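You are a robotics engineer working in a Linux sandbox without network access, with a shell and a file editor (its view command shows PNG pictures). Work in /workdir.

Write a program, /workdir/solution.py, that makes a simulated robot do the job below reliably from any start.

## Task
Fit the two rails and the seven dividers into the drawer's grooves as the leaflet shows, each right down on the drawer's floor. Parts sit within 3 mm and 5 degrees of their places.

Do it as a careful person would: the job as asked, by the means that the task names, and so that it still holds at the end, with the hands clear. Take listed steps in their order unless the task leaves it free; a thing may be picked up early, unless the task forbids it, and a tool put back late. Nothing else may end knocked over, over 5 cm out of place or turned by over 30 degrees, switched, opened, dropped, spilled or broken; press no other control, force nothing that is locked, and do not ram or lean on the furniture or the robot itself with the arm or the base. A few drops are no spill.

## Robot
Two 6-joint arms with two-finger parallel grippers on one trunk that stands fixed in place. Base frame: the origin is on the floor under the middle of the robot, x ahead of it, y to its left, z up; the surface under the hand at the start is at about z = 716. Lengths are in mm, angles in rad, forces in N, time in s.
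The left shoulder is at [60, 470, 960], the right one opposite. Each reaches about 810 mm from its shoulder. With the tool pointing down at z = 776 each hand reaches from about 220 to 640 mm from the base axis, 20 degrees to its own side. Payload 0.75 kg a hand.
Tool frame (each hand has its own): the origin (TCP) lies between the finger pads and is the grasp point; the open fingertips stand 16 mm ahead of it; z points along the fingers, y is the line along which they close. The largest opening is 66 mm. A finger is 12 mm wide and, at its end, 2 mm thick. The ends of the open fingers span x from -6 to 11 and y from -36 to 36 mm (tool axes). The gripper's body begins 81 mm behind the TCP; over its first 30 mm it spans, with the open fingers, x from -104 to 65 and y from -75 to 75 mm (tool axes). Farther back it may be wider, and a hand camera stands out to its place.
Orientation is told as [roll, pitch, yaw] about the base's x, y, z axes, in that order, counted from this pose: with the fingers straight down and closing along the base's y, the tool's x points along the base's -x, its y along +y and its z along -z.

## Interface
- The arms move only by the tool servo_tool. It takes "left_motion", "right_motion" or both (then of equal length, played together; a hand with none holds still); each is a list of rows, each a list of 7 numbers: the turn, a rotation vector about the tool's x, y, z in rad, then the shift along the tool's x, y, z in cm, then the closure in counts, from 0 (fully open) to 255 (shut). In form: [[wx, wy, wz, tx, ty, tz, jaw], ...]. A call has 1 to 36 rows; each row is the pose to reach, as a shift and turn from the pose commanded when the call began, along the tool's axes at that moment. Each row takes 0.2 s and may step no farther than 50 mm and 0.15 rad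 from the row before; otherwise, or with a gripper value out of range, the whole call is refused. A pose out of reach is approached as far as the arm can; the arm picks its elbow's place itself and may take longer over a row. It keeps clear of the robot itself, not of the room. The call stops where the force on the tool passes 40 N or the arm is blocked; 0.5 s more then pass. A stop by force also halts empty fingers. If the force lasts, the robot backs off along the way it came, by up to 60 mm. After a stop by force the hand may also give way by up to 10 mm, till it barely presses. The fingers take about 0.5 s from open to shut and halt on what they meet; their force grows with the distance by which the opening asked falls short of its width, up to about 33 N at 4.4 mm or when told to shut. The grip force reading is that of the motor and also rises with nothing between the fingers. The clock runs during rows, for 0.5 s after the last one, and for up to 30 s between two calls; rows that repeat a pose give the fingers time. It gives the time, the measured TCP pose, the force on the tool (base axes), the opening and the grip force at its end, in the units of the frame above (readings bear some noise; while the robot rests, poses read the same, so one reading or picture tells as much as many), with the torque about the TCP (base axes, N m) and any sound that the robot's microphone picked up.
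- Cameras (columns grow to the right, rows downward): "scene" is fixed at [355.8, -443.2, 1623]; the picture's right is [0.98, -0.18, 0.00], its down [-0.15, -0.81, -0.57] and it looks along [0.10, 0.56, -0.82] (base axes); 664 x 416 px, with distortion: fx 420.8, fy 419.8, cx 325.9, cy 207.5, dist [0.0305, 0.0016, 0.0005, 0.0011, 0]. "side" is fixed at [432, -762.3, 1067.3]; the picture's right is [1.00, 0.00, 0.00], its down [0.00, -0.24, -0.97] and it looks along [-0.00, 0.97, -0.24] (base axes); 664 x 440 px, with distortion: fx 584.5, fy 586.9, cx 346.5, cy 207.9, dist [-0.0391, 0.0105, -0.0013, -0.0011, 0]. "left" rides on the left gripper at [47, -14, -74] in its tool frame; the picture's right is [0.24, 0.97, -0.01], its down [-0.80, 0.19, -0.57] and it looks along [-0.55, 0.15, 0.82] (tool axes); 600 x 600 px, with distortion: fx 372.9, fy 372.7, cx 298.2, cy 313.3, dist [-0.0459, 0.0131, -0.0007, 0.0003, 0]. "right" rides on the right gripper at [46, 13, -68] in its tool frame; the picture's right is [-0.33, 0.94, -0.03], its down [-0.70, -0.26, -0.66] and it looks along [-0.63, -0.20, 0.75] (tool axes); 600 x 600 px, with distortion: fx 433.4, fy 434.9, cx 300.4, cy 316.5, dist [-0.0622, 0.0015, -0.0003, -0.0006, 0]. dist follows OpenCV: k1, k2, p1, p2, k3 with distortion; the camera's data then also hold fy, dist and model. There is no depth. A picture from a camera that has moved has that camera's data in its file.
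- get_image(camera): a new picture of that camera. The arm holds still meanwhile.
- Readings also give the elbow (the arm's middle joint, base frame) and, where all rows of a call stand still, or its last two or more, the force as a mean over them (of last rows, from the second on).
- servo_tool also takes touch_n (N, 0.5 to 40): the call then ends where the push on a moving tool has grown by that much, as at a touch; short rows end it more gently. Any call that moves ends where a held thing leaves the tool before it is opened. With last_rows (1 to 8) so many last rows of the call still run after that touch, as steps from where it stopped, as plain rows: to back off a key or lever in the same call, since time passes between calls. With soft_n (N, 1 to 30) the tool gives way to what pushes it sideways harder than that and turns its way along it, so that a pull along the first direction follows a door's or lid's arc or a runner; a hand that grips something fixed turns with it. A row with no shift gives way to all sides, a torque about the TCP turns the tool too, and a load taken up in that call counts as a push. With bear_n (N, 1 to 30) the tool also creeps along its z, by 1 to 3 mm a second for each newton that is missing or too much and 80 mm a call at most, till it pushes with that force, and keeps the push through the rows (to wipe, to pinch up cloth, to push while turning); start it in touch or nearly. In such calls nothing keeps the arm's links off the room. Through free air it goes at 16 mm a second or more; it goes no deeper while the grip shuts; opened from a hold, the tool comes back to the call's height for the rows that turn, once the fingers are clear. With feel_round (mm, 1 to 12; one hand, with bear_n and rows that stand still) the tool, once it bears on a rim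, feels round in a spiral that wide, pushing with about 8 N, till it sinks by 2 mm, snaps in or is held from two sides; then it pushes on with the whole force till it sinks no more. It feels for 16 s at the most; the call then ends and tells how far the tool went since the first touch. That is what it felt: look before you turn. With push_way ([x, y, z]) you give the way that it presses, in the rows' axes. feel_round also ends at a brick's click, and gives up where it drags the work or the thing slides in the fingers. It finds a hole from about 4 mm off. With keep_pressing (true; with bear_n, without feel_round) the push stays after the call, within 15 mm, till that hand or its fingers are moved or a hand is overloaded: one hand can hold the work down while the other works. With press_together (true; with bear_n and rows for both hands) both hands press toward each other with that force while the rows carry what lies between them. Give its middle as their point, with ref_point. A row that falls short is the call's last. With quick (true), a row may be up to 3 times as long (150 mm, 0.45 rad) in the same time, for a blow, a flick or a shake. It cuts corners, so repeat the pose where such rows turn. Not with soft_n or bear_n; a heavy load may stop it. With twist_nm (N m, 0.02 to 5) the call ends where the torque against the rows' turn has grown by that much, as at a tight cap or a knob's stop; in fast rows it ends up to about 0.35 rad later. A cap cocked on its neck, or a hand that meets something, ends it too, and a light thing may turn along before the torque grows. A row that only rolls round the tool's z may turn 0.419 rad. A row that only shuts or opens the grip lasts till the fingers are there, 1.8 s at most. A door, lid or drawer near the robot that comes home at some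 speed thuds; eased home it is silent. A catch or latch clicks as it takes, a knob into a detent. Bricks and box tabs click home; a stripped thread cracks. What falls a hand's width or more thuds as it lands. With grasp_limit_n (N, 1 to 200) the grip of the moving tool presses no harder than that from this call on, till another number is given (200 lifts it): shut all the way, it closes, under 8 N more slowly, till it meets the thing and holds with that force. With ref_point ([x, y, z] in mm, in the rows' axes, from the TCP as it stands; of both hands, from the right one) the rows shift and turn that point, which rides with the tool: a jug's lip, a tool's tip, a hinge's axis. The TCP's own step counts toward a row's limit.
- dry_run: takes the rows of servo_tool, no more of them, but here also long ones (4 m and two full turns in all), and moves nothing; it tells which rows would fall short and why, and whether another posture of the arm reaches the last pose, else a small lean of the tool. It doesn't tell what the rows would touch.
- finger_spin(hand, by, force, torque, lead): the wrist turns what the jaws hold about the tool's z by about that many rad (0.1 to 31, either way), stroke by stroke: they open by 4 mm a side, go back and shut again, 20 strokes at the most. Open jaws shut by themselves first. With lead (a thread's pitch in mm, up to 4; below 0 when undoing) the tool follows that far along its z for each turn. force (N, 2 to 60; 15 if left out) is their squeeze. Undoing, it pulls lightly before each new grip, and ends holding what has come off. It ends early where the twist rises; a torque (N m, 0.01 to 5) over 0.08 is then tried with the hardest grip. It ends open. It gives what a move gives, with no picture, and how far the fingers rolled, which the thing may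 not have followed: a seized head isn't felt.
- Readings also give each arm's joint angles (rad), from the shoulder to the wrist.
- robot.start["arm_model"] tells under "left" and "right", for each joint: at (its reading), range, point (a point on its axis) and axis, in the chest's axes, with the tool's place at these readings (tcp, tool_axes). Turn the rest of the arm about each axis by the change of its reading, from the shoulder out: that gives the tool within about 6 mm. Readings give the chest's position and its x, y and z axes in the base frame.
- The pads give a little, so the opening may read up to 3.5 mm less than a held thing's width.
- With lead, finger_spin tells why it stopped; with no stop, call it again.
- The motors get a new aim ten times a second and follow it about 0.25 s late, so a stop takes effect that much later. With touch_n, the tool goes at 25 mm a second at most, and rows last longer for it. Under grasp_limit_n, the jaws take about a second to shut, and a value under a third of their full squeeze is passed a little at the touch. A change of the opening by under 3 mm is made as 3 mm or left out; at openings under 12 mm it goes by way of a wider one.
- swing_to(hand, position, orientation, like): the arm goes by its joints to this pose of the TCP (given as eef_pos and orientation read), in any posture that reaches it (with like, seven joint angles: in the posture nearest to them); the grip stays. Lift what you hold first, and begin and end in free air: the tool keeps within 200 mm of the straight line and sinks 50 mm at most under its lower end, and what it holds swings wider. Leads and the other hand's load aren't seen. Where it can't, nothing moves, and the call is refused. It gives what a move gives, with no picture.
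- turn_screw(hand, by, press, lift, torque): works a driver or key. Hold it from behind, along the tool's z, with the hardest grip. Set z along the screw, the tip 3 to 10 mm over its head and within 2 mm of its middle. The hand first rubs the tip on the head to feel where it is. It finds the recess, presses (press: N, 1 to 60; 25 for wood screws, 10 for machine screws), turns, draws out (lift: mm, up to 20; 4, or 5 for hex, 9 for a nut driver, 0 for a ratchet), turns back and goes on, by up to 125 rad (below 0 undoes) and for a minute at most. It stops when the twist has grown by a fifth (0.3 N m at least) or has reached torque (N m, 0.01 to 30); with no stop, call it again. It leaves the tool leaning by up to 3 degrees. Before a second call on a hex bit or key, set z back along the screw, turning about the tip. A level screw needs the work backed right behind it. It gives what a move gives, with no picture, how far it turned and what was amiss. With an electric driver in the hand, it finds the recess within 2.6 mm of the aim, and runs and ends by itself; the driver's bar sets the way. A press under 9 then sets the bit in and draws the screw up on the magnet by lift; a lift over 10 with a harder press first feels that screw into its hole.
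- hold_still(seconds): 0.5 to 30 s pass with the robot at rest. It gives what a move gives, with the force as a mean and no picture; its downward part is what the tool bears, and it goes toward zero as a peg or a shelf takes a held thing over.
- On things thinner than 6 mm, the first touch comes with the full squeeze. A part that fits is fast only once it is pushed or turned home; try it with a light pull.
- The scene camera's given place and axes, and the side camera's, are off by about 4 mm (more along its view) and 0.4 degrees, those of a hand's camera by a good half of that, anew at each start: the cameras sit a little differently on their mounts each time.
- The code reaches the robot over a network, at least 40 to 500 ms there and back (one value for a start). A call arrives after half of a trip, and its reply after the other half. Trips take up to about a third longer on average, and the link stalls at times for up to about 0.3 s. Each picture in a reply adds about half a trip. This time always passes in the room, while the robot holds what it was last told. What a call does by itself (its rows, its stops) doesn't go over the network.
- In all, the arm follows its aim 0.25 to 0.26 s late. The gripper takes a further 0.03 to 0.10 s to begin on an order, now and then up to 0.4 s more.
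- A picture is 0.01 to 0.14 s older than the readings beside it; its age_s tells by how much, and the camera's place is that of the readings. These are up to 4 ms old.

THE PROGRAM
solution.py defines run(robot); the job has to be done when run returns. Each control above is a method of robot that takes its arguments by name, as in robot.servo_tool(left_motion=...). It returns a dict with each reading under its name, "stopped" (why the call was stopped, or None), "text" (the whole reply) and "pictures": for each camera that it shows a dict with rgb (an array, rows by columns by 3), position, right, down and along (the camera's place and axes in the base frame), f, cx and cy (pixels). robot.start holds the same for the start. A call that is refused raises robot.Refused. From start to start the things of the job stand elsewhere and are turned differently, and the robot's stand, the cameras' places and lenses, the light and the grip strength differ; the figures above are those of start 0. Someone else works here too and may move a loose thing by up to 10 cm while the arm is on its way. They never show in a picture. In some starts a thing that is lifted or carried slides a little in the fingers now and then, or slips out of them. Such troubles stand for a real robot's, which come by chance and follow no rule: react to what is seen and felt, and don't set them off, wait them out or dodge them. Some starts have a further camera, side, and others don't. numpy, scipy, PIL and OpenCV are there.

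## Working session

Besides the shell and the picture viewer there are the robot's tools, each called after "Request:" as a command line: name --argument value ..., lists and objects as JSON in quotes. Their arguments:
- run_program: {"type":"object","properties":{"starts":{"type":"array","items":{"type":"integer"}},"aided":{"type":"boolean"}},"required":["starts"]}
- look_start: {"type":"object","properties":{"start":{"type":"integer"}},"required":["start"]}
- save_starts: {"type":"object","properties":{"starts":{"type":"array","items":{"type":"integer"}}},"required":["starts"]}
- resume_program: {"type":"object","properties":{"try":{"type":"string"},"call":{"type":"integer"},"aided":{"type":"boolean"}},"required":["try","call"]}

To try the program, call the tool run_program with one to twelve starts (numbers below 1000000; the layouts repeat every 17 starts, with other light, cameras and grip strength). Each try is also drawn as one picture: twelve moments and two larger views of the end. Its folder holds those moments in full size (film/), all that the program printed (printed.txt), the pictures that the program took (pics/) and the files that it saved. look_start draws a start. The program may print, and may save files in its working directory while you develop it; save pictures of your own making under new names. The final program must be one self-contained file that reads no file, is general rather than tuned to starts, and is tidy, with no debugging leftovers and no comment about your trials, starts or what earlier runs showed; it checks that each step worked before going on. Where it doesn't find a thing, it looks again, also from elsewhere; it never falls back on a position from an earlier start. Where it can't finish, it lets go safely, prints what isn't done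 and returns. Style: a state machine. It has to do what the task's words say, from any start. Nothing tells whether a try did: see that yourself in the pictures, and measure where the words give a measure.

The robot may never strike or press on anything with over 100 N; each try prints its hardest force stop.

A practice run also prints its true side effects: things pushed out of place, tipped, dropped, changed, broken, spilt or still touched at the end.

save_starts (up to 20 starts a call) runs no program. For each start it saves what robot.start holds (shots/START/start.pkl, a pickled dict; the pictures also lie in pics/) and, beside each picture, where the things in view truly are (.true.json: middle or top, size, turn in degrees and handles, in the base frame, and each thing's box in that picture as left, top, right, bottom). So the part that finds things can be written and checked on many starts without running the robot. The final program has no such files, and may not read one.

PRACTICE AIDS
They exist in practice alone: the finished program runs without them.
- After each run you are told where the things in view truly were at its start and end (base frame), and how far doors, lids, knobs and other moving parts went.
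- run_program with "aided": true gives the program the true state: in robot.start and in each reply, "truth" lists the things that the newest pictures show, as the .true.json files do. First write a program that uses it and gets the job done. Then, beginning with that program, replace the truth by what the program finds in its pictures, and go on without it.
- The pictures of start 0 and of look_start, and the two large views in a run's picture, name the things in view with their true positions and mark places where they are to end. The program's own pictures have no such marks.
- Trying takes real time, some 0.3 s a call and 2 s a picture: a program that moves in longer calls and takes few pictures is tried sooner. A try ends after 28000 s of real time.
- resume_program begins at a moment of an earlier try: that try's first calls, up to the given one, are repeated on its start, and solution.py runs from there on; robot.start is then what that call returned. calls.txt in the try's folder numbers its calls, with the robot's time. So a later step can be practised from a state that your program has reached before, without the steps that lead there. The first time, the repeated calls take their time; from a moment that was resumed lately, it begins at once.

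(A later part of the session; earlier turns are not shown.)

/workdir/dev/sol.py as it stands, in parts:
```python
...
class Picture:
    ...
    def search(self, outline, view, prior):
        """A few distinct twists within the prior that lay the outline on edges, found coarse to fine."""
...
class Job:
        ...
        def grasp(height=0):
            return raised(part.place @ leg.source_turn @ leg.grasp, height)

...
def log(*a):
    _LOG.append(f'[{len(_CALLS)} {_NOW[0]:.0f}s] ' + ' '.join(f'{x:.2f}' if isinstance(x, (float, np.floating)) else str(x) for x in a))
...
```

Request:
run_program --starts '[167,201,235,252,269,180,231,224,161,228,226,157]' --aided true

```text
start 167: the program ran to its end; ended at 2362 s after 1027 calls; force stops 0; side effects: dv long1 is still touched; picture: runs/020_start167/film.png
truly, at the start (base frame, mm): grooved rail middle [633.0, 227.0, 756.0], turned 167.0 degrees; grooved rail middle [650.0, 299.0, 756.0], turned 167.0 degrees; long divider middle [413.0, -268.0, 756.0], turned 82.0 degrees; long divider middle [419.0, -306.0, 756.0], turned 77.0 degrees; short divider middle [581.0, -289.0, 756.0], turned 77.0 degrees; short divider middle [567.0, -319.0, 756.0], turned 77.0 degrees; short divider middle [577.0, -375.0, 756.0], turned 87.0 degrees; medium divider middle [412.0, -342.0, 756.0], turned 71.0 degrees; medium divider middle [379.0, -390.0, 756.0], turned 81.0 degrees; cutlery drawer middle [575.0, -15.0, 780.0], turned -103.0 degrees; drawer job board middle [570.0, -37.0, 730.0], turned -103.0 degrees
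truly, at the end (base frame, mm): grooved rail middle [545.0, -32.0, 765.0], turned 77.0 degrees; grooved rail middle [610.0, -48.0, 765.0], turned 77.0 degrees; long divider middle [69.0, -139.0, 858.0], turned 150.0 degrees; long divider middle [505.0, 28.0, 765.0], turned -104.0 degrees; short divider middle [581.0, -289.0, 756.0], turned 77.0 degrees; short divider middle [567.0, -319.0, 756.0], turned 77.0 degrees; short divider middle [577.0, -40.0, 765.0], turned 77.0 degrees; medium divider middle [412.0, -342.0, 756.0], turned 71.0 degrees; medium divider middle [379.0, -390.0, 756.0], turned 81.0 degrees; work light middle [139.0, -625.0, 885.0], turned -57.0 degrees
truly, parts that move: work light battery release button slides from 0 (shut) to 3 (open) mm: -0 at the start, -0 to -0 on the way, -0 at the end
Not done: medium divider in groove 2, medium divider in groove 4

start 201: the program ran to its end; ended at 1902 s after 922 calls; force stops 0; side effects: dv long2 is still touched; picture: runs/020_start201/film.png
truly, at the start (base frame, mm): grooved rail middle [633.0, 227.0, 756.0], turned 167.0 degrees; grooved rail middle [650.0, 299.0, 756.0], turned 167.0 degrees; long divider middle [413.0, -268.0, 756.0], turned 82.0 degrees; long divider middle [419.0, -306.0, 756.0], turned 77.0 degrees; short divider middle [581.0, -289.0, 756.0], turned 77.0 degrees; short divider middle [567.0, -319.0, 756.0], turned 77.0 degrees; short divider middle [577.0, -375.0, 756.0], turned 87.0 degrees; medium divider middle [412.0, -342.0, 756.0], turned 71.0 degrees; medium divider middle [379.0, -390.0, 756.0], turned 81.0 degrees; cutlery drawer middle [575.0, -15.0, 780.0], turned -103.0 degrees; drawer job board middle [570.0, -37.0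, 730.0], turned -103.0 degrees; work light switch middle [121.0, -636.0, 1063.0], turned to 25.0 degrees (shut -25.0, open 25.0)
truly, at the end (base frame, mm): grooved rail middle [544.0, -33.0, 765.0], turned 77.0 degrees; grooved rail middle [610.0, -49.0, 765.0], turned 77.0 degrees; long divider middle [505.0, 28.0, 765.0], turned -104.0 degrees; long divider middle [67.0, -10.0, 858.0], turned 149.0 degrees; short divider middle [581.0, -289.0, 756.0], turned 77.0 degrees; short divider middle [577.0, -41.0, 765.0], turned 77.0 degrees; short divider middle [577.0, -375.0, 756.0], turned 87.0 degrees; medium divider middle [412.0, -342.0, 756.0], turned 71.0 degrees; medium divider middle [379.0, -390.0, 756.0], turned 81.0 degrees; work light switch middle [121.0, -636.0, 1063.0], turned to 25.0 degrees (shut -25.0, open 25.0); work light middle [139.0, -625.0, 885.0], turned -57.0 degrees; work light battery release button middle [-17.0, -657.0, 1031.0], slid to -0.0 (shut 0.0, open 3.0)
truly, parts that move: work light switch turns from -25 (shut) to 25 (open) degrees: 25 at the start, 25 to 25 on the way, 25 at the end; work light battery release button slides from 0 (shut) to 3 (open) mm: -0 at the start, -0 to -0 on the way, -0 at the end
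Not done: medium divider in groove 2, medium divider in groove 4

start 235: the program ran to its end; ended at 2132 s after 891 calls; force stops 0; side effects: none; picture: runs/020_start235/film.png
truly, at the start (base frame, mm): grooved rail middle [633.0, 227.0, 756.0], turned 167.0 degrees; grooved rail middle [650.0, 299.0, 756.0], turned 167.0 degrees; long divider middle [413.0, -268.0, 756.0], turned 82.0 degrees; long divider middle [419.0, -306.0, 756.0], turned 77.0 degrees; short divider middle [581.0, -289.0, 756.0], turned 77.0 degrees; short divider middle [567.0, -319.0, 756.0], turned 77.0 degrees; short divider middle [577.0, -375.0, 756.0], turned 87.0 degrees; medium divider middle [412.0, -342.0, 756.0], turned 71.0 degrees; medium divider middle [379.0, -390.0, 756.0], turned 81.0 degrees; cutlery drawer middle [575.0, -15.0, 780.0], turned -103.0 degrees; drawer job board middle [570.0, -37.0, 730.0], turned -103.0 degrees; work light switch middle [121.0, -636.0, 1063.0], turned to 25.0 degrees (shut -25.0, open 25.0)
truly, at the end (base frame, mm): grooved rail middle [546.0, -32.0, 765.0], turned 77.0 degrees; grooved rail middle [611.0, -49.0, 765.0], turned 77.0 degrees; long divider middle [414.0, -269.0, 756.0], turned 82.0 degrees; long divider middle [507.0, 27.0, 765.0], turned -103.0 degrees; short divider middle [581.0, -289.0, 756.0], turned 77.0 degrees; short divider middle [578.0, -40.0, 765.0], turned 75.0 degrees; short divider middle [578.0, -375.0, 756.0], turned 87.0 degrees; medium divider middle [666.0, -11.0, 765.0], turned -103.0 degrees; medium divider middle [642.0, -107.0, 765.0], turned 77.0 degrees; work light switch middle [121.0, -636.0, 1063.0], turned to 25.0 degrees (shut -25.0, open 25.0); work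 light middle [139.0, -625.0, 885.0], turned -57.0 degrees
truly, parts that move: work light switch turns from -25 (shut) to 25 (open) degrees: 25 at the start, 25 to 25 on the way, 25 at the end; work light battery release button slides from 0 (shut) to 3 (open) mm: -0 at the start, -0 to -0 on the way, -0 at the end
All parts are fitted.

start 252: the program ran to its end; ended at 1494 s after 778 calls; force stops 0; side effects: none; picture: runs/020_start252/film.png
truly, at the start (base frame, mm): grooved rail middle [633.0, 227.0, 756.0], turned 167.0 degrees; grooved rail middle [650.0, 299.0, 756.0], turned 167.0 degrees; long divider middle [413.0, -268.0, 756.0], turned 82.0 degrees; long divider middle [419.0, -306.0, 756.0], turned 77.0 degrees; short divider middle [581.0, -289.0, 756.0], turned 77.0 degrees; short divider middle [567.0, -319.0, 756.0], turned 77.0 degrees; short divider middle [577.0, -375.0, 756.0], turned 87.0 degrees; medium divider middle [412.0, -342.0, 756.0], turned 71.0 degrees; medium divider middle [379.0, -390.0, 756.0], turned 81.0 degrees; cutlery drawer middle [575.0, -15.0, 780.0], turned -103.0 degrees; drawer job board middle [570.0, -37.0, 730.0], turned -103.0 degrees; work light switch middle [121.0, -636.0, 1063.0], turned to 25.0 degrees (shut -25.0, open 25.0)
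truly, at the end (base frame, mm): grooved rail middle [546.0, -32.0, 765.0], turned 77.0 degrees; grooved rail middle [611.0, -49.0, 765.0], turned 77.0 degrees; long divider middle [413.0, -268.0, 756.0], turned 82.0 degrees; long divider middle [507.0, 28.0, 765.0], turned -103.0 degrees; short divider middle [581.0, -289.0, 756.0], turned 77.0 degrees; short divider middle [567.0, -319.0, 756.0], turned 77.0 degrees; short divider middle [578.0, -40.0, 765.0], turned 76.0 degrees; medium divider middle [665.0, -10.0, 765.0], turned -103.0 degrees; medium divider middle [642.0, -106.0, 765.0], turned 77.0 degrees; work light switch middle [121.0, -636.0, 1063.0], turned to 25.0 degrees (shut -25.0, open 25.0); work light middle [139.0, -625.0, 885.0], turned -57.0 degrees
truly, parts that move: work light switch turns from -25 (shut) to 25 (open) degrees: 25 at the start, 25 to 25 on the way, 25 at the end; work light battery release button slides from 0 (shut) to 3 (open) mm: -0 at the start, -0 to -0 on the way, -0 at the end
All parts are fitted.

start 269: the program ran to its end; ended at 1131 s after 431 calls; force stops 10, the hardest at 40 N; side effects: none; picture: runs/020_start269/film.png
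truly, at the start (base frame, mm): grooved rail middle [633.0, 227.0, 756.0], turned 167.0 degrees; grooved rail middle [650.0, 299.0, 756.0], turned 167.0 degrees; long divider middle [413.0, -268.0, 756.0], turned 82.0 degrees; long divider middle [419.0, -306.0, 756.0], turned 77.0 degrees; short divider middle [581.0, -289.0, 756.0], turned 77.0 degrees; short divider middle [567.0, -319.0, 756.0], turned 77.0 degrees; short divider middle [577.0, -375.0, 756.0], turned 87.0 degrees; medium divider middle [412.0, -342.0, 756.0], turned 71.0 degrees; medium divider middle [379.0, -390.0, 756.0], turned 81.0 degrees; cutlery drawer middle [575.0, -15.0, 780.0], turned -103.0 degrees; drawer job board middle [570.0, -37.0, 730.0], turned -103.0 degrees
truly, at the end (base frame, mm): grooved rail middle [591.0, 188.0, 756.0], turned 163.0 degrees; grooved rail middle [543.0, -103.0, 772.0], turned 73.0 degrees; long divider middle [339.0, -291.0, 756.0], turned 78.0 degrees; long divider middle [342.0, -329.0, 756.0], turned 73.0 degrees; short divider middle [504.0, -323.0, 756.0], turned 73.0 degrees; short divider middle [489.0, -352.0, 756.0], turned 73.0 degrees; short divider middle [495.0, -408.0, 756.0], turned 83.0 degrees; medium divider middle [332.0, -364.0, 756.0], turned 67.0 degrees; medium divider middle [297.0, -410.0, 756.0], turned 77.0 degrees; work light middle [139.0, -625.0, 885.0], turned -57.0 degrees; cutlery drawer middle [510.0, -68.0, 786.0], turned -107.0 degrees; drawer job board middle [510.0, -72.0, 730.0], turned -107.0 degrees
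truly, parts that move: work light battery release button slides from 0 (shut) to 3 (open) mm: -0 at the start, -0 to -0 on the way, -0 at the end; work light switch turns from -25 (shut) to 25 (open) degrees: 25 at the start, 25 to 25 on the way, 25 at the end
the right arm was stopped: stopped in row 14 (right hand): the force on the tool passed its limit at 40 N (the readings are from after the stop); the commanded pose is now the measured one
the right arm was stopped: stopped in row 8 (right hand): the force on the tool passed its limit at 40 N (the readings are from after the stop); the commanded pose is now the measured one
the right arm was stopped: stopped in row 10 (right hand): the force on the tool passed its limit at 40 N (the readings are from after the stop); the commanded pose is now the measured one
the right arm was stopped: None
the right arm was stopped: stopped in row 5 (right hand): the force on the tool passed its limit at 40 N (the readings are from after the stop); the commanded pose is now the measured one
the right arm was stopped: stopped in row 8 (right hand): the force on the tool passed its limit at 40 N (the readings are from after the stop); the commanded pose is now the measured one
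the right arm was stopped: stopped in row 8 (right hand): the force on the tool passed its limit at 40 N (the readings are from after the stop); the commanded pose is now the measured one
the right arm was stopped: stopped in row 8 (right hand): the force on the tool passed its limit at 40 N (the readings are from after the stop); the commanded pose is now the measured one
the right arm was stopped: stopped in row 10 (right hand): the force on the tool passed its limit at 40 N (the readings are from after the stop); the commanded pose is now the measured one
the right arm was stopped: stopped in row 7 (right hand): the force on the tool passed its limit at 40 N (the readings are from after the stop); the commanded pose is now the measured one
the right arm was stopped: stopped in row 6 (right hand): the force on the tool passed its limit at 40 N (the readings are from after the stop); the commanded pose is now the measured one
the rail part slipped out of the right hand
Not done: rail 2, rail 1, long divider in groove 2, short divider in groove 3, medium divider in groove 2, medium divider in groove 4

start 180: the program ran to its end; ended at 1769 s after 864 calls; force stops 0; side effects: none; picture: runs/020_start180/film.png
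truly, at the start (base frame, mm): grooved rail middle [611.0, 228.0, 763.0], turned -1.0 degrees; grooved rail middle [620.0, 303.0, 763.0], turned 166.0 degrees; long divider middle [398.0, -254.0, 763.0], turned 76.0 degrees; long divider middle [386.0, -307.0, 763.0], turned 76.0 degrees; short divider middle [549.0, -290.0, 763.0], turned 76.0 degrees; short divider middle [546.0, -322.0, 763.0], turned 76.0 degrees; short divider middle [539.0, -376.0, 763.0], turned 62.0 degrees; medium divider middle [373.0, -361.0, 763.0], turned 76.0 degrees; medium divider middle [360.0, -414.0, 763.0], turned 76.0 degrees; cutlery drawer middle [543.0, -14.0, 788.0], turned -104.0 degrees; drawer job board middle [538.0, -36.0, 737.0], turned -104.0 degrees; work light switch middle [88.0, -634.0, 1070.0], turned to 25.0 degrees (shut -25.0, open 25.0)
truly, at the end (base frame, mm): grooved rail middle [514.0, -32.0, 773.0], turned -104.0 degrees; grooved rail middle [580.0, -48.0, 773.0], turned 76.0 degrees; long divider middle [474.0, 29.0, 773.0], turned -104.0 degrees; long divider middle [386.0, -308.0, 763.0], turned 76.0 degrees; short divider middle [546.0, -40.0, 773.0], turned 76.0 degrees; short divider middle [546.0, -323.0, 763.0], turned 76.0 degrees; short divider middle [539.0, -376.0, 763.0], turned 62.0 degrees; medium divider middle [635.0, -10.0, 773.0], turned -103.0 degrees; medium divider middle [611.0, -106.0, 773.0], turned 76.0 degrees; work light switch middle [88.0, -634.0, 1070.0], turned to 25.0 degrees (shut -25.0, open 25.0)
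truly, parts that move: work light switch turns from -25 (shut) to 25 (open) degrees: 25 at the start, 25 to 25 on the way, 25 at the end
the rail part slipped out of the left hand
All parts are fitted.

start 231: the program ran to its end; ended at 1924 s after 955 calls; force stops 0; side effects: dv long2 is still touched; picture: runs/020_start231/film.png
truly, at the start (base frame, mm): grooved rail middle [611.0, 228.0, 763.0], turned -1.0 degrees; grooved rail middle [620.0, 303.0, 763.0], turned 166.0 degrees; long divider middle [398.0, -254.0, 763.0], turned 76.0 degrees; long divider middle [386.0, -307.0, 763.0], turned 76.0 degrees; short divider middle [549.0, -290.0, 763.0], turned 76.0 degrees; short divider middle [546.0, -322.0, 763.0], turned 76.0 degrees; short divider middle [539.0, -376.0, 763.0], turned 62.0 degrees; medium divider middle [373.0, -361.0, 763.0], turned 76.0 degrees; medium divider middle [360.0, -414.0, 763.0], turned 76.0 degrees; cutlery drawer middle [543.0, -14.0, 788.0], turned -104.0 degrees; drawer job board middle [538.0, -36.0, 737.0], turned -104.0 degrees; work light switch middle [88.0, -634.0, 1070.0], turned to 25.0 degrees (shut -25.0, open 25.0)
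truly, at the end (base frame, mm): grooved rail middle [514.0, -30.0, 773.0], turned -104.0 degrees; grooved rail middle [580.0, -45.0, 773.0], turned 76.0 degrees; long divider middle [474.0, 30.0, 773.0], turned -104.0 degrees; long divider middle [67.0, -6.0, 858.0], turned 148.0 degrees; short divider middle [547.0, -38.0, 773.0], turned 77.0 degrees; short divider middle [546.0, -322.0, 763.0], turned 76.0 degrees; short divider middle [539.0, -376.0, 763.0], turned 62.0 degrees; medium divider middle [373.0, -360.0, 763.0], turned 76.0 degrees; medium divider middle [360.0, -414.0, 763.0], turned 76.0 degrees; work light switch middle [88.0, -634.0, 1070.0], turned to 25.0 degrees (shut -25.0, open 25.0)
truly, parts that move: work light switch turns from -25 (shut) to 25 (open) degrees: 25 at the start, 25 to 25 on the way, 25 at the end
Not done: medium divider in groove 2, medium divider in groove 4

start 224: the program ran to its end; ended at 1830 s after 907 calls; force stops 0; side effects: dv long2 is still touched; picture: runs/020_start224/film.png
truly, at the start (base frame, mm): grooved rail middle [539.0, 223.0, 759.0], turned -180.0 degrees; grooved rail middle [591.0, 294.0, 759.0], turned -1.0 degrees; long divider middle [359.0, -238.0, 759.0], turned 76.0 degrees; long divider middle [346.0, -306.0, 759.0], turned 75.0 degrees; short divider middle [503.0, -273.0, 759.0], turned 76.0 degrees; short divider middle [491.0, -325.0, 759.0], turned 76.0 degrees; short divider middle [478.0, -376.0, 759.0], turned 76.0 degrees; medium divider middle [334.0, -341.0, 759.0], turned 76.0 degrees; medium divider middle [321.0, -392.0, 759.0], turned 76.0 degrees; cutlery drawer middle [499.0, -7.0, 783.0], turned -104.0 degrees; drawer job board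 middle [493.0, -29.0, 734.0], turned -104.0 degrees; drawer leaflet middle [757.0, -93.0, 924.0], turned -104.0 degrees
truly, at the end (base frame, mm): grooved rail middle [534.0, -39.0, 769.0], turned 76.0 degrees; grooved rail middle [470.0, -23.0, 769.0], turned -104.0 degrees; long divider middle [431.0, 35.0, 769.0], turned 76.0 degrees; long divider middle [67.0, -139.0, 857.0], turned 148.0 degrees; short divider middle [502.0, -31.0, 769.0], turned 76.0 degrees; short divider middle [491.0, -325.0, 759.0], turned 76.0 degrees; short divider middle [478.0, -376.0, 759.0], turned 76.0 degrees; medium divider middle [334.0, -341.0, 759.0], turned 76.0 degrees; medium divider middle [321.0, -392.0, 759.0], turned 76.0 degrees
truly, parts that move: work light switch turns from -25 (shut) to 25 (open) degrees: 25 at the start, 25 to 25 on the way, 25 at the end
Not done: medium divider in groove 2, medium divider in groove 4

start 161: the program ran to its end; ended at 1993 s after 1023 calls; force stops 0; side effects: dv long2 is still touched; picture: runs/020_start161/film.png
truly, at the start (base frame, mm): grooved rail middle [347.0, 306.0, 759.0], turned -169.0 degrees; grooved rail middle [344.0, 381.0, 759.0], turned -150.0 degrees; long divider middle [363.0, -200.0, 759.0], turned 101.0 degrees; long divider middle [369.0, -229.0, 759.0], turned 88.0 degrees; short divider middle [509.0, -172.0, 759.0], turned 101.0 degrees; short divider middle [513.0, -245.0, 759.0], turned 102.0 degrees; short divider middle [538.0, -292.0, 759.0], turned 109.0 degrees; medium divider middle [383.0, -304.0, 759.0], turned 101.0 degrees; medium divider middle [398.0, -371.0, 759.0], turned 99.0 degrees; cutlery drawer middle [394.0, 68.0, 783.0], turned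 -79.0 degrees; drawer job board middle [398.0, 46.0, 734.0], turned -79.0 degrees; drawer leaflet middle [665.0, 99.0, 923.0], turned -79.0 degrees; drawer leaflet riser middle [666.0, 99.0, 755.0], turned -79.0 degrees
truly, at the end (base frame, mm): grooved rail middle [439.0, 54.0, 768.0], turned 101.0 degrees; grooved rail middle [375.0, 41.0, 768.0], turned 101.0 degrees; long divider middle [316.0, 78.0, 768.0], turned -79.0 degrees; long divider middle [76.0, 124.0, 857.0], turned 31.0 degrees; short divider middle [510.0, -172.0, 759.0], turned 101.0 degrees; short divider middle [513.0, -245.0, 759.0], turned 102.0 degrees; short divider middle [407.0, 47.0, 768.0], turned 101.0 degrees; medium divider middle [384.0, -304.0, 759.0], turned 101.0 degrees; medium divider middle [398.0, -371.0, 759.0], turned 99.0 degrees; work light switch middle [238.0, -685.0, 1067.0], turned to 25.0 degrees (shut -25.0, open 25.0); cutlery drawer middle [394.0, 68.0, 783.0], turned -79.0 degrees; drawer job board middle [398.0, 46.0, 734.0], turned -79.0 degrees; work light middle [249.0, -667.0, 889.0], turned -33.0 degrees
truly, parts that move: work light switch turns from -25 (shut) to 25 (open) degrees: 25 at the start, 25 to 25 on the way, 25 at the end
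Not done: medium divider in groove 2, medium divider in groove 4

start 228: the program ran to its end; ended at 916 s after 369 calls; force stops 0; side effects: dv long1 is still touched; picture: runs/020_start228/film.png
truly, at the start (base frame, mm): grooved rail middle [518.0, 206.0, 768.0], turned 166.0 degrees; grooved rail middle [526.0, 278.0, 768.0], turned 155.0 degrees; long divider middle [299.0, -273.0, 768.0], turned 62.0 degrees; long divider middle [308.0, -308.0, 768.0], turned 76.0 degrees; short divider middle [462.0, -313.0, 768.0], turned 79.0 degrees; short divider middle [452.0, -343.0, 768.0], turned 76.0 degrees; short divider middle [445.0, -380.0, 768.0], turned 75.0 degrees; medium divider middle [306.0, -340.0, 768.0], turned 69.0 degrees; medium divider middle [279.0, -382.0, 768.0], turned 88.0 degrees; cutlery drawer middle [461.0, -27.0, 792.0], turned -104.0 degrees; drawer job board middle [455.0, -49.0, 743.0], turned -104.0 degrees; work light switch middle [3.0, -645.0, 1077.0], turned to 25.0 degrees (shut -25.0, open 25.0); drawer leaflet middle [719.0, -114.0, 932.0], turned -104.0 degrees
truly, at the end (base frame, mm): grooved rail middle [432.0, -44.0, 778.0], turned 76.0 degrees; grooved rail middle [495.0, -58.0, 778.0], turned 76.0 degrees; long divider middle [68.0, 0.0, 857.0], turned 31.0 degrees; long divider middle [308.0, -308.0, 768.0], turned 76.0 degrees; short divider middle [462.0, -313.0, 768.0], turned 79.0 degrees; short divider middle [452.0, -343.0, 768.0], turned 76.0 degrees; short divider middle [445.0, -380.0, 768.0], turned 75.0 degrees; medium divider middle [305.0, -340.0, 768.0], turned 69.0 degrees; medium divider middle [279.0, -382.0, 768.0], turned 88.0 degrees; drawer job board middle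 [455.0, -49.0, 743.0], turned -104.0 degrees; cutlery drawer middle [460.0, -27.0, 792.0], turned -104.0 degrees
truly, parts that move: work light switch turns from -25 (shut) to 25 (open) degrees: 25 at the start, 25 to 25 on the way, 25 at the end
Not done: long divider in groove 2, short divider in groove 3, medium divider in groove 2, medium divider in groove 4

start 226: the program ran to its end; ended at 2222 s after 986 calls; force stops 0; side effects: dv long2 is still touched; picture: runs/020_start226/film.png
truly, at the start (base frame, mm): grooved rail middle [499.0, 299.0, 759.0], turned -19.0 degrees; grooved rail middle [517.0, 362.0, 759.0], turned 176.0 degrees; long divider middle [398.0, -246.0, 759.0], turned 76.0 degrees; long divider middle [388.0, -278.0, 759.0], turned 86.0 degrees; short divider middle [545.0, -234.0, 759.0], turned 86.0 degrees; short divider middle [542.0, -289.0, 759.0], turned 86.0 degrees; short divider middle [534.0, -363.0, 759.0], turned 74.0 degrees; medium divider middle [384.0, -333.0, 759.0], turned 86.0 degrees; medium divider middle [366.0, -405.0, 759.0], turned 85.0 degrees; cutlery drawer middle [494.0, 37.0, 784.0], turned -94.0 degrees; drawer job board middle [493.0, 14.0, 733.0], turned -94.0 degrees; work light switch middle [148.0, -650.0, 1066.0], turned to 25.0 degrees (shut -25.0, open 25.0)
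truly, at the end (base frame, mm): grooved rail middle [468.0, 16.0, 769.0], turned 86.0 degrees; grooved rail middle [536.0, 11.0, 769.0], turned 86.0 degrees; long divider middle [419.0, 70.0, 769.0], turned -94.0 degrees; long divider middle [81.0, 126.0, 858.0], turned -149.0 degrees; short divider middle [546.0, -234.0, 759.0], turned 86.0 degrees; short divider middle [502.0, 14.0, 769.0], turned 86.0 degrees; short divider middle [535.0, -363.0, 759.0], turned 74.0 degrees; medium divider middle [384.0, -333.0, 759.0], turned 86.0 degrees; medium divider middle [366.0, -405.0, 759.0], turned 85.0 degrees; work light switch middle [148.0, -650.0, 1066.0], turned to 25.0 degrees (shut -25.0, open 25.0); cutlery drawer middle [495.0, 38.0, 784.0], turned -94.0 degrees; work light middle [164.0, -636.0, 888.0], turned -48.0 degrees
truly, parts that move: work light switch turns from -25 (shut) to 25 (open) degrees: 25 at the start, 25 to 25 on the way, 25 at the end
Not done: medium divider in groove 2, medium divider in groove 4

start 157: the program ran to its end; ended at 1690 s after 866 calls; force stops 0; side effects: dv long1 is still touched; picture: runs/020_start157/film.png
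truly, at the start (base frame, mm): grooved rail middle [472.0, 245.0, 766.0], turned 158.0 degrees; grooved rail middle [495.0, 306.0, 766.0], turned 172.0 degrees; long divider middle [325.0, -265.0, 766.0], turned 82.0 degrees; long divider middle [323.0, -297.0, 766.0], turned 82.0 degrees; short divider middle [477.0, -266.0, 766.0], turned 82.0 degrees; short divider middle [470.0, -318.0, 766.0], turned 82.0 degrees; short divider middle [462.0, -370.0, 766.0], turned 82.0 degrees; medium divider middle [316.0, -349.0, 766.0], turned 82.0 degrees; medium divider middle [315.0, -384.0, 766.0], turned 86.0 degrees; cutlery drawer middle [449.0, -3.0, 790.0], turned -98.0 degrees; drawer job board middle [446.0, -25.0, 741.0], turned -98.0 degrees; drawer leaflet middle [714.0, -65.0, 931.0], turned -98.0 degrees; drawer leaflet riser middle [716.0, -65.0, 763.0], turned -98.0 degrees
truly, at the end (base frame, mm): grooved rail middle [487.0, -31.0, 776.0], turned 81.0 degrees; grooved rail middle [423.0, -21.0, 776.0], turned -98.0 degrees; long divider middle [78.0, -121.0, 857.0], turned 149.0 degrees; long divider middle [379.0, 33.0, 776.0], turned -98.0 degrees; short divider middle [455.0, -26.0, 776.0], turned 81.0 degrees; short divider middle [470.0, -319.0, 766.0], turned 82.0 degrees; short divider middle [462.0, -371.0, 766.0], turned 82.0 degrees; medium divider middle [316.0, -349.0, 766.0], turned 82.0 degrees; medium divider middle [315.0, -385.0, 766.0], turned 86.0 degrees; drawer job board middle [446.0, -25.0, 741.0], turned -98.0 degrees; cutlery drawer middle [450.0, -3.0, 790.0], turned -99.0 degrees
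Not done: medium divider in groove 2, medium divider in groove 4
```

```bash
cd /workdir && ./lg 20 269 62 200 | cut -c1-190 | head -120
```

```text
[62 171s] set down [ -0.29 -0.21 2.42 -14.64 -1.41 7.21]
[67 179s] STATE plan rail 2
[67 179s] LEG rail 2 right 0.89 grasp [-18. 0. -1.3 0. -0.64 0. ] from [ 72.27 130.58 859.13] to slot gap 0
[67 179s] STATE approach rail 2
[70 190s] STATE pick rail 2
[74 199s] grasp miss [-0.66 0.58 0.17 -4.3 -1.06 -1.57]
[75 201s] width 10.90
[76 204s] STATE carry rail 2
[80 220s] jolt rail 0.48 0.60 [ 0.22 -1.87 -3.8 -33. 74.95 -5.11]
[81 220s] feet [ -1.13 -5.94 118.63 -1.86 -8.68 97.74] over rims [59.15 38.27] in hand [ -0.18 -0.3 -3.68 -28.28 76.12 -3.29] True
[81 220s] STATE align rail 2
[81 220s] TRIAL rail 1 C
[84 225s] feet [ 0.31 0.97 63.22 -0.04 1.58 77.73] over rims [ 3.76 18.26] in hand [ -0.39 -0.31 -3.51 -29.85 75.42 -2.46] True
[84 225s] miss [-0.74 0.97 -1.21]
[85 228s] miss [ 0.53 -0.72 2.66]
[86 230s] miss [-0.54 2.19 -1.11]
[87 232s] miss [-1.11 0.89 0.35]
[88 234s] STATE enter_lead rail 2
[91 237s] feet [ 1.9 -0.79 48.69 1.49 -1.06 64.62] over rims [-10.77 5.15] in hand [ -0.4 -0.29 -3.51 -33.13 75.66 -1.82] True
[91 237s] IN rail 0 0
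[91 237s] STATE enter_tail rail 2
[92 241s] slid [-0.22 -0.09 46.57 -0.59 -0.49 61.56]
[95 244s] feet [ 0.15 -0.57 45.5 0.15 -1.1 47.8 ] over rims [-13.96 -11.66] in hand [ -0.49 -0.27 -3.34 -35.59 78.18 -0.16] True
[95 244s] IN rail 1 0
[95 244s] STATE lower rail 2
[98 248s] feet [-0.31 -0.28 33.64 -0.31 -0.42 33.71] over rims [-25.83 -25.76] in hand [ -0.35 -0.25 -3.17 -35.53 72.7 0.16] True
[101 252s] feet [ 0.85 -1.07 0.45 0.85 -0.5 0.73] over rims [-59.01 -58.74] in hand [ -0.91 -0.27 -3.15 -37.26 71.21 -1.39] True
[101 252s] DONE
[101 252s] STATE lift_out rail 2
[102 258s] STATE carry rail 2
[105 260s] feet [ 2.18 -1.18 106.81 2.18 -2. 108.24] over rims [47.34 48.78] in hand [ -0.39 -0.39 -3.5 -40.68 68.19 -6.23] True
[105 260s] STATE align rail 2
[105 260s] TRIAL rail 2 A
[108 265s] feet [ 0.63 1.32 64.86 0.33 0.82 78.24] over rims [ 5.4 18.78] in hand [ -0.67 -0.41 -3.64 -38.31 69.97 -6.51] True
[108 265s] miss [-0.34 1.19 0.4 ]
[109 268s] miss [-1.19 0.41 -2.12]
[110 270s] miss [-0.26 -0.23 0.07]
[110 270s] STATE enter_lead rail 2
[113 273s] feet [ 1.36 -1.17 49.15 0.92 -1.23 65.4 ] over rims [-10.32 5.93] in hand [ -0.63 -0.4 -3.71 -39.9 72.26 -5.71] True
[113 273s] IN rail 0 0
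[113 273s] STATE enter_tail rail 2
[114 276s] slid [-0.4 -0.83 47.87 -0.77 -1.73 62.72]
[117 280s] feet [-0.32 -0.46 46.8 -0.35 -1.06 50.4 ] over rims [-12.67 -9.06] in hand [ -0.6 -0.37 -3.44 -40.61 71.74 -5.05] True
[117 280s] IN rail 1 0
[117 280s] STATE lower rail 2
[120 283s] feet [-0.52 -0.51 39.99 -0.53 -0.86 38.06] over rims [-19.47 -21.41] in hand [ -0.72 -0.37 -3.5 -38.56 73.62 -5.23] True
[123 288s] feet [ 0.95 -1.07 2.03 0.94 0.78 3.04] over rims [-57.44 -56.43] in hand [ -1.11 -0.21 -3.78 -33.68 71.19 -7.15] True
[123 288s] DONE
[123 288s] STATE lift_out rail 2
[124 293s] TEXT servo_tool stopped in row 14 (right hand): the force on the tool passed its limit at 40 N (the readings are from after the stop); the commanded pose is now the measured one [
[124 293s] TROUBLE the right arm was stopped: stopped in row 14 (right hand): the force on the tool passed its limit at 40 N (the readings are from after the stop); the commanded pose is now
[124 293s] STATE back_off rail 2
[128 299s] TEXT servo_tool stopped in row 8 (right hand): the force on the tool passed its limit at 40 N (the readings are from after the stop); the commanded pose is now the measured one ['
[128 299s] TROUBLE the right arm was stopped: stopped in row 8 (right hand): the force on the tool passed its limit at 40 N (the readings are from after the stop); the commanded pose is now 
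[128 299s] STATE back_off rail 2
[132 305s] TEXT servo_tool stopped in row 10 (right hand): the force on the tool passed its limit at 40 N (the readings are from after the stop); the commanded pose is now the measured one [
[132 305s] TROUBLE the right arm was stopped: stopped in row 10 (right hand): the force on the tool passed its limit at 40 N (the readings are from after the stop); the commanded pose is now
[132 305s] STATE back_off rail 2
[136 312s] TROUBLE the right arm was stopped: None
[136 312s] STATE back_off rail 2
[140 319s] STATE carry rail 2
[141 321s] TEXT servo_tool stopped in row 5 (right hand): the force on the tool passed its limit at 40 N (the readings are from after the stop); the commanded pose is now the measured one ['
[141 321s] TROUBLE the right arm was stopped: stopped in row 5 (right hand): the force on the tool passed its limit at 40 N (the readings are from after the stop); the commanded pose is now 
[141 321s] STATE back_off rail 2
[145 327s] TEXT servo_tool stopped in row 8 (right hand): the force on the tool passed its limit at 40 N (the readings are from after the stop); the commanded pose is now the measured one ['
[145 327s] TROUBLE the right arm was stopped: stopped in row 8 (right hand): the force on the tool passed its limit at 40 N (the readings are from after the stop); the commanded pose is now 
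[145 327s] STATE back_off rail 2
[149 334s] TEXT servo_tool stopped in row 8 (right hand): the force on the tool passed its limit at 40 N (the readings are from after the stop); the commanded pose is now the measured one ['
[149 334s] TROUBLE the right arm was stopped: stopped in row 8 (right hand): the force on the tool passed its limit at 40 N (the readings are from after the stop); the commanded pose is now 
[149 334s] STATE back_off rail 2
[153 340s] TEXT servo_tool stopped in row 8 (right hand): the force on the tool passed its limit at 40 N (the readings are from after the stop); the commanded pose is now the measured one ['
[153 340s] TROUBLE the right arm was stopped: stopped in row 8 (right hand): the force on the tool passed its limit at 40 N (the readings are from after the stop); the commanded pose is now 
[153 340s] STATE back_off rail 2
[157 346s] TEXT servo_tool stopped in row 10 (right hand): the force on the tool passed its limit at 40 N (the readings are from after the stop); the commanded pose is now the measured one [
[157 346s] TROUBLE the right arm was stopped: stopped in row 10 (right hand): the force on the tool passed its limit at 40 N (the readings are from after the stop); the commanded pose is now
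[157 346s] STATE back_off rail 2
[161 352s] TEXT servo_tool stopped in row 7 (right hand): the force on the tool passed its limit at 40 N (the readings are from after the stop); the commanded pose is now the measured one ['
[161 352s] TROUBLE the right arm was stopped: stopped in row 7 (right hand): the force on the tool passed its limit at 40 N (the readings are from after the stop); the commanded pose is now 
[161 352s] STATE back_off rail 2
[165 357s] TEXT servo_tool stopped in row 6 (right hand): the force on the tool passed its limit at 40 N (the readings are from after the stop); the commanded pose is now the measured one ['
[165 357s] TROUBLE the right arm was stopped: stopped in row 6 (right hand): the force on the tool passed its limit at 40 N (the readings are from after the stop); the commanded pose is now 
[165 357s] STATE back_off rail 2
[169 364s] TEXT servo_tool stopped in row 8 (right hand): the held thing left the tool; the commanded pose is now the measured one ['stopped in row 8 (right hand): the held thing left the to
[169 364s] TROUBLE the rail part slipped out of the right hand
[169 364s] STATE note_drop rail 2
[173 370s] STATE plan rail 2
[173 370s] LEG rail 2 right 0.82 grasp [-30. 0. -1.3 0. -0.56 0. ] from [ 71.82 132. 858.95] to slot gap 0
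[173 370s] STATE approach rail 2
[175 377s] UNSEEN at approach
[175 377s] STATE survey rail 2
[185 412s] STATE plan rail 2
[185 412s] STATE find_drawer rail 2
[190 422s] STATE calibrate rail 2
```

```bash
cd /workdir && cat > dev/tr.py <<'E'
import glob,re,sys,numpy as np
from collections import Counter,defaultdict
S=defaultdict(list)
for d in sorted(glob.glob(f'/workdir/runs/{int(sys.argv[1]):03d}_start*')):
    L=open(d+'/log.txt').read().split('\n'); st=int(d.split('start')[1]); out=''; last=None
    for l in L:
        m=re.search(r'LEG (\w)\w+ .*?(\d) (l|r)\w+ (\S+) grasp.*to slot',l)
        if m:
            if m[1]+m[2]!=last: out+=f'\n   {m[1]}{m[2]}{m[3]} {m[4]}: '
            last=m[1]+m[2]
        m=re.search(r'\[(\d+) .*TRIAL (\w+) (\d+) (\S+)',l)
        if m: out+=f' {m[1]}{m[4]}:'
        m=re.search(r'\] IN \w+ (\d) (\S)',l)
        if m: out+=m[2]
        for k,v in (('MISSED','x'),('LEADOUT','o'),('ROCK','r'),('STUCK','S'),('DONE','.'),('REGRASP','[G]'),('TROUBLE','[T]'),('PRESS','[P]'),('LOST','[L]'),('give_up','[UP]')):
            if ' '+k in l: out+=v
    print(st,'L%d'%(st%17),'\n'.join(x[:150] for x in out.split('\n')))
E
./py dev/tr.py 20
```

```text
157 L4 
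   r2r 0.08:  78C:00. 100A:00. 120B:00.
   r1l 0.15:  157C:00. 175A:00. 198B:00.
   l2r 0.15:  243C:00. 265A:00.
   s3r 0.09:  302B:10. 328C:10. 353A:10.
   m2r 2.09: [G] 422B:x 442C:x 461A:x 479B:x 496C:x[G] 532A:x 551B:x[G][G][G] 633C:0o[G] 670A:2xxx[G][G] 753B:0xo[G] 797C:01S 816A:11S[G]
161 L8 
   r2l 0.08:  57B:00. 74C:00. 95A:00.
   r1l 0.08:  129B:00. 147C:00. 169A:00.
   l2r 0.30:  222B:00. 243C:00.
   s3r 0.33:  279A:00. 303B:10. 328C:10.
   m2l 0.02: [G][G][G] 470A:1o 487B:x[G][G][G][G] 605C:0xxo[G] 659A:x[G] 705B:x 720C:x 733A:x 750B:x 761C:x[G][G] 816A:x 842B:x[G] 881C:02rrS[G] 943A:
167 L14 
   r2r 0.85:  80C:00. 102A:0o 114B:x[G] 150C:00.
   r1r 0.27:  209A:00. 228B:00. 248C:00.
   l2l 0.19:  312A:00. 333B:00.
   s3r 3.87:  371C:10. 396A:1o 412B:10.
   m2l 4.80:  471C:x[G][G] 535A:x[G] 577B:x[G][G] 642C:x[G] 682A:x[G] 721B:x[G] 759C:x 775A:x[G][G] 827B:x[G] 866C:x[G][G] 922A:x[G] 961B:x[G][G]
180 L10 [T]
   r2r 0.48:  94C:00. 116A:1o 130B:00.
   r1r 0.17:  191C:00. 215A:00. 237B:00S[G] 277C:01.
   l2l 0.08:  348A:00. 369B:00.
   s3r 1.35:  407C:10. 433A:10. 459B:10.
   m2l 2.87:  521C:01r. 550A:00. 570B:00r. 595C:02r. 622A:10. 643B:10.
   m4r 1.27:  684C:00. 702A:00. 726B:00. 743C:02rrrrr.[G] 809A:00. 832B:00.
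201 L14 
   r2r 1.01:  78B:00. 102C:00. 129A:00.
   r1r 0.28:  185B:00. 206C:00S 224A:0x2S 264B:00.
   l2l 0.19:  332C:00. 353A:00.
   s3r 2.55:  389B:00. 410C:00. 432A:10.
   m2l 4.70:  495B:x 509C:x 519A:x[G] 555B:x 567C:x[G] 609A:x[G] 648B:x[G] 685C:x[G] 723A:x[G] 762B:x 778C:x[G] 819A:x[G] 857B:x[G][G]
224 L3 
   r2r 0.24:  93B:00. 114C:00. 134A:00.
   r1l 0.47:  172B:00. 193C:00. 217A:00.
   l2r 1.39:  268B:10. 295C:00S 310A:10.
   s3r 0.57:  348B:10. 376C:10. 403A:00.
   m2l 1.71: [G] 484B:x 504C:x 520A:x[G] 556B:x 574C:x[G] 608A:x[G] 643B:x[G] 683C:x[G] 723A:x 741B:x 758C:x[G][G] 812A:x 828B:x 846C:x[G][G]
226 L5 
   r2l 1.80:  58C:2o[G] 101A:00. 121B:0xo 136C:12rrrr.
   r1l 0.10:  191A:1o 209B:00. 228C:00.
   l2l 0.01:  297A:00. 317B:00.
   s3r 1.58:  352C:00. 376A:10.[G] 422B:21.
   m2l 0.52:  486C:00S[G] 527A:x[G] 562B:x[G] 600C:x 618A:x[G] 655B:x[G] 697C:x[G] 737A:x[G] 777B:x[G] 821C:x[G][G] 880A:x[G] 919B:x[G][G]
228 L7 
   r2r 0.07:  79A:00. 97B:10. 123C:00.
   r1l 0.37:  161A:00. 185B:10. 206C:00.
   l2r 0.21: [G][G][G]
231 L10 
   r2r 0.44:  80C:00. 104A:11. 134B:00.
   r1r 0.17:  195C:00. 220A:00. 241B:0o 252C:00.
   l2l 0.08:  320A:00. 344B:00.
   s3r 1.37:  381C:10. 408A:00. 429B:00.
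   m2l 2.98:  484C:x[G] 521A:x 532B:x[G] 567C:x[G] 603A:x[G] 644B:x 661C:x[G] 699A:x 717B:x[G] 749C:x[G] 791A:x[G][G] 846B:x[G] 888C:x[G][G]
235 L14 
   r2r 0.89:  78B:00. 102C:00. 122A:1x1r.
   r1r 0.28:  195B:00rrrr. 226C:00. 246A:01.
   l2l 0.19:  316B:0o 329C:00.
   s3r 2.33: [G] 390A:1o 406B:10. 428C:00.
   m2l 4.90:  486A:x[G] 525B:x 545C:11rr. 580A:x 591B:11rrS 622C:1o 638A:11.
   m4r 3.07:  677B:20. 703C:0o 717A:0xo[G] 761B:00. 785C:01. 806A:x[G] 846B:00.
252 L14 
   r2r 0.96:  77B:00. 98C:00. 122A:10r.
   r1r 0.28:  189B:00. 210C:10S 234A:1xx2.
   l2l 0.19:  330B:00. 354C:00.
   s3r 3.74:  389A:00. 413B:00. 433C:00.
   m2l 5.08:  488A:00. 504B:00. 523C:0o 538A:00. 553B:x 566C:0xo 587A:00.
   m4r 2.95:  617B:00. 638C:01. 662A:00. 684B:x[G] 722C:01. 745A:00.
269 L14 
   r2r 0.89:  81C:00. 105A:00.[T][T][T][T][T][T][T][T][T][T][T][T]
```

```bash
cd /workdir && ls && wc -l src/* && cat build && cat dev/repeat.py
```

```text
__pycache__
build
dev
lg
mockall
pics
py
runs
shots
solution.py
src
start0
view
  339 src/1_base.py
  263 src/2_vision.py
  306 src/3_arm.py
  262 src/4_world.py
  171 src/5_plan.py
  482 src/6_job.py
 1823 total
#!/bin/bash
cd /workdir
if [ "$1" = final ]; then cat src/[0-9]_*.py | grep -v '#dbg' > solution.py; else cat src/[0-9]_*.py dev/hook.py > solution.py; fi
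cat src/[0-9]_*.py dev/hook.py > dev/sol.py; ./py -m py_compile solution.py && wc -l solution.py


# ---- development: each part is set in and drawn out again several times
LEAFLET = (("rail", 1, None), ("rail", 0, None), ("long", 0, 2), ("short", 1, 3), ("medium", 2, 2), ("medium", 2, 4))
_REPEATS = dict(rail=3, long=2, short=3, medium=6); _N = Counter(); _lower, _align, _seat = Job.lower, Job.align, World.seat
class _Again(Exception): pass
def _variant(n):
    global PRESS
    PRESS, Arm.SLANT = ((5.5, .3), (8.0, .3), (5.5, 99))[n % 3]; return 'ABC'[n % 3]
def align(self):
    _N[self.slot] += 1; _N['all'] += 1
    log('TRIAL', self.slot.kind, _N[self.slot], _variant(_N['all'] + int(self.world.robot.start['left_eef_pos'][0])))
    if _N[self.slot] <= _REPEATS[self.slot.kind]:
        for k in list(self.visits): self.visits[k] = min(self.visits[k], 0 if k[0].__name__ in ('carry', 'approach') else 1)
    return _align(self)
def lower(self):
    def seat(w, part, slot):
        log('DONE')
        if _N[slot] < _REPEATS[slot.kind]: raise _Again
        _seat(w, part, slot)
    World.seat = seat
    try: return _lower(self)
    except _Again: return self.lift_out
    finally: World.seat = _seat
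Job.lower, Job.align = lower, align
```

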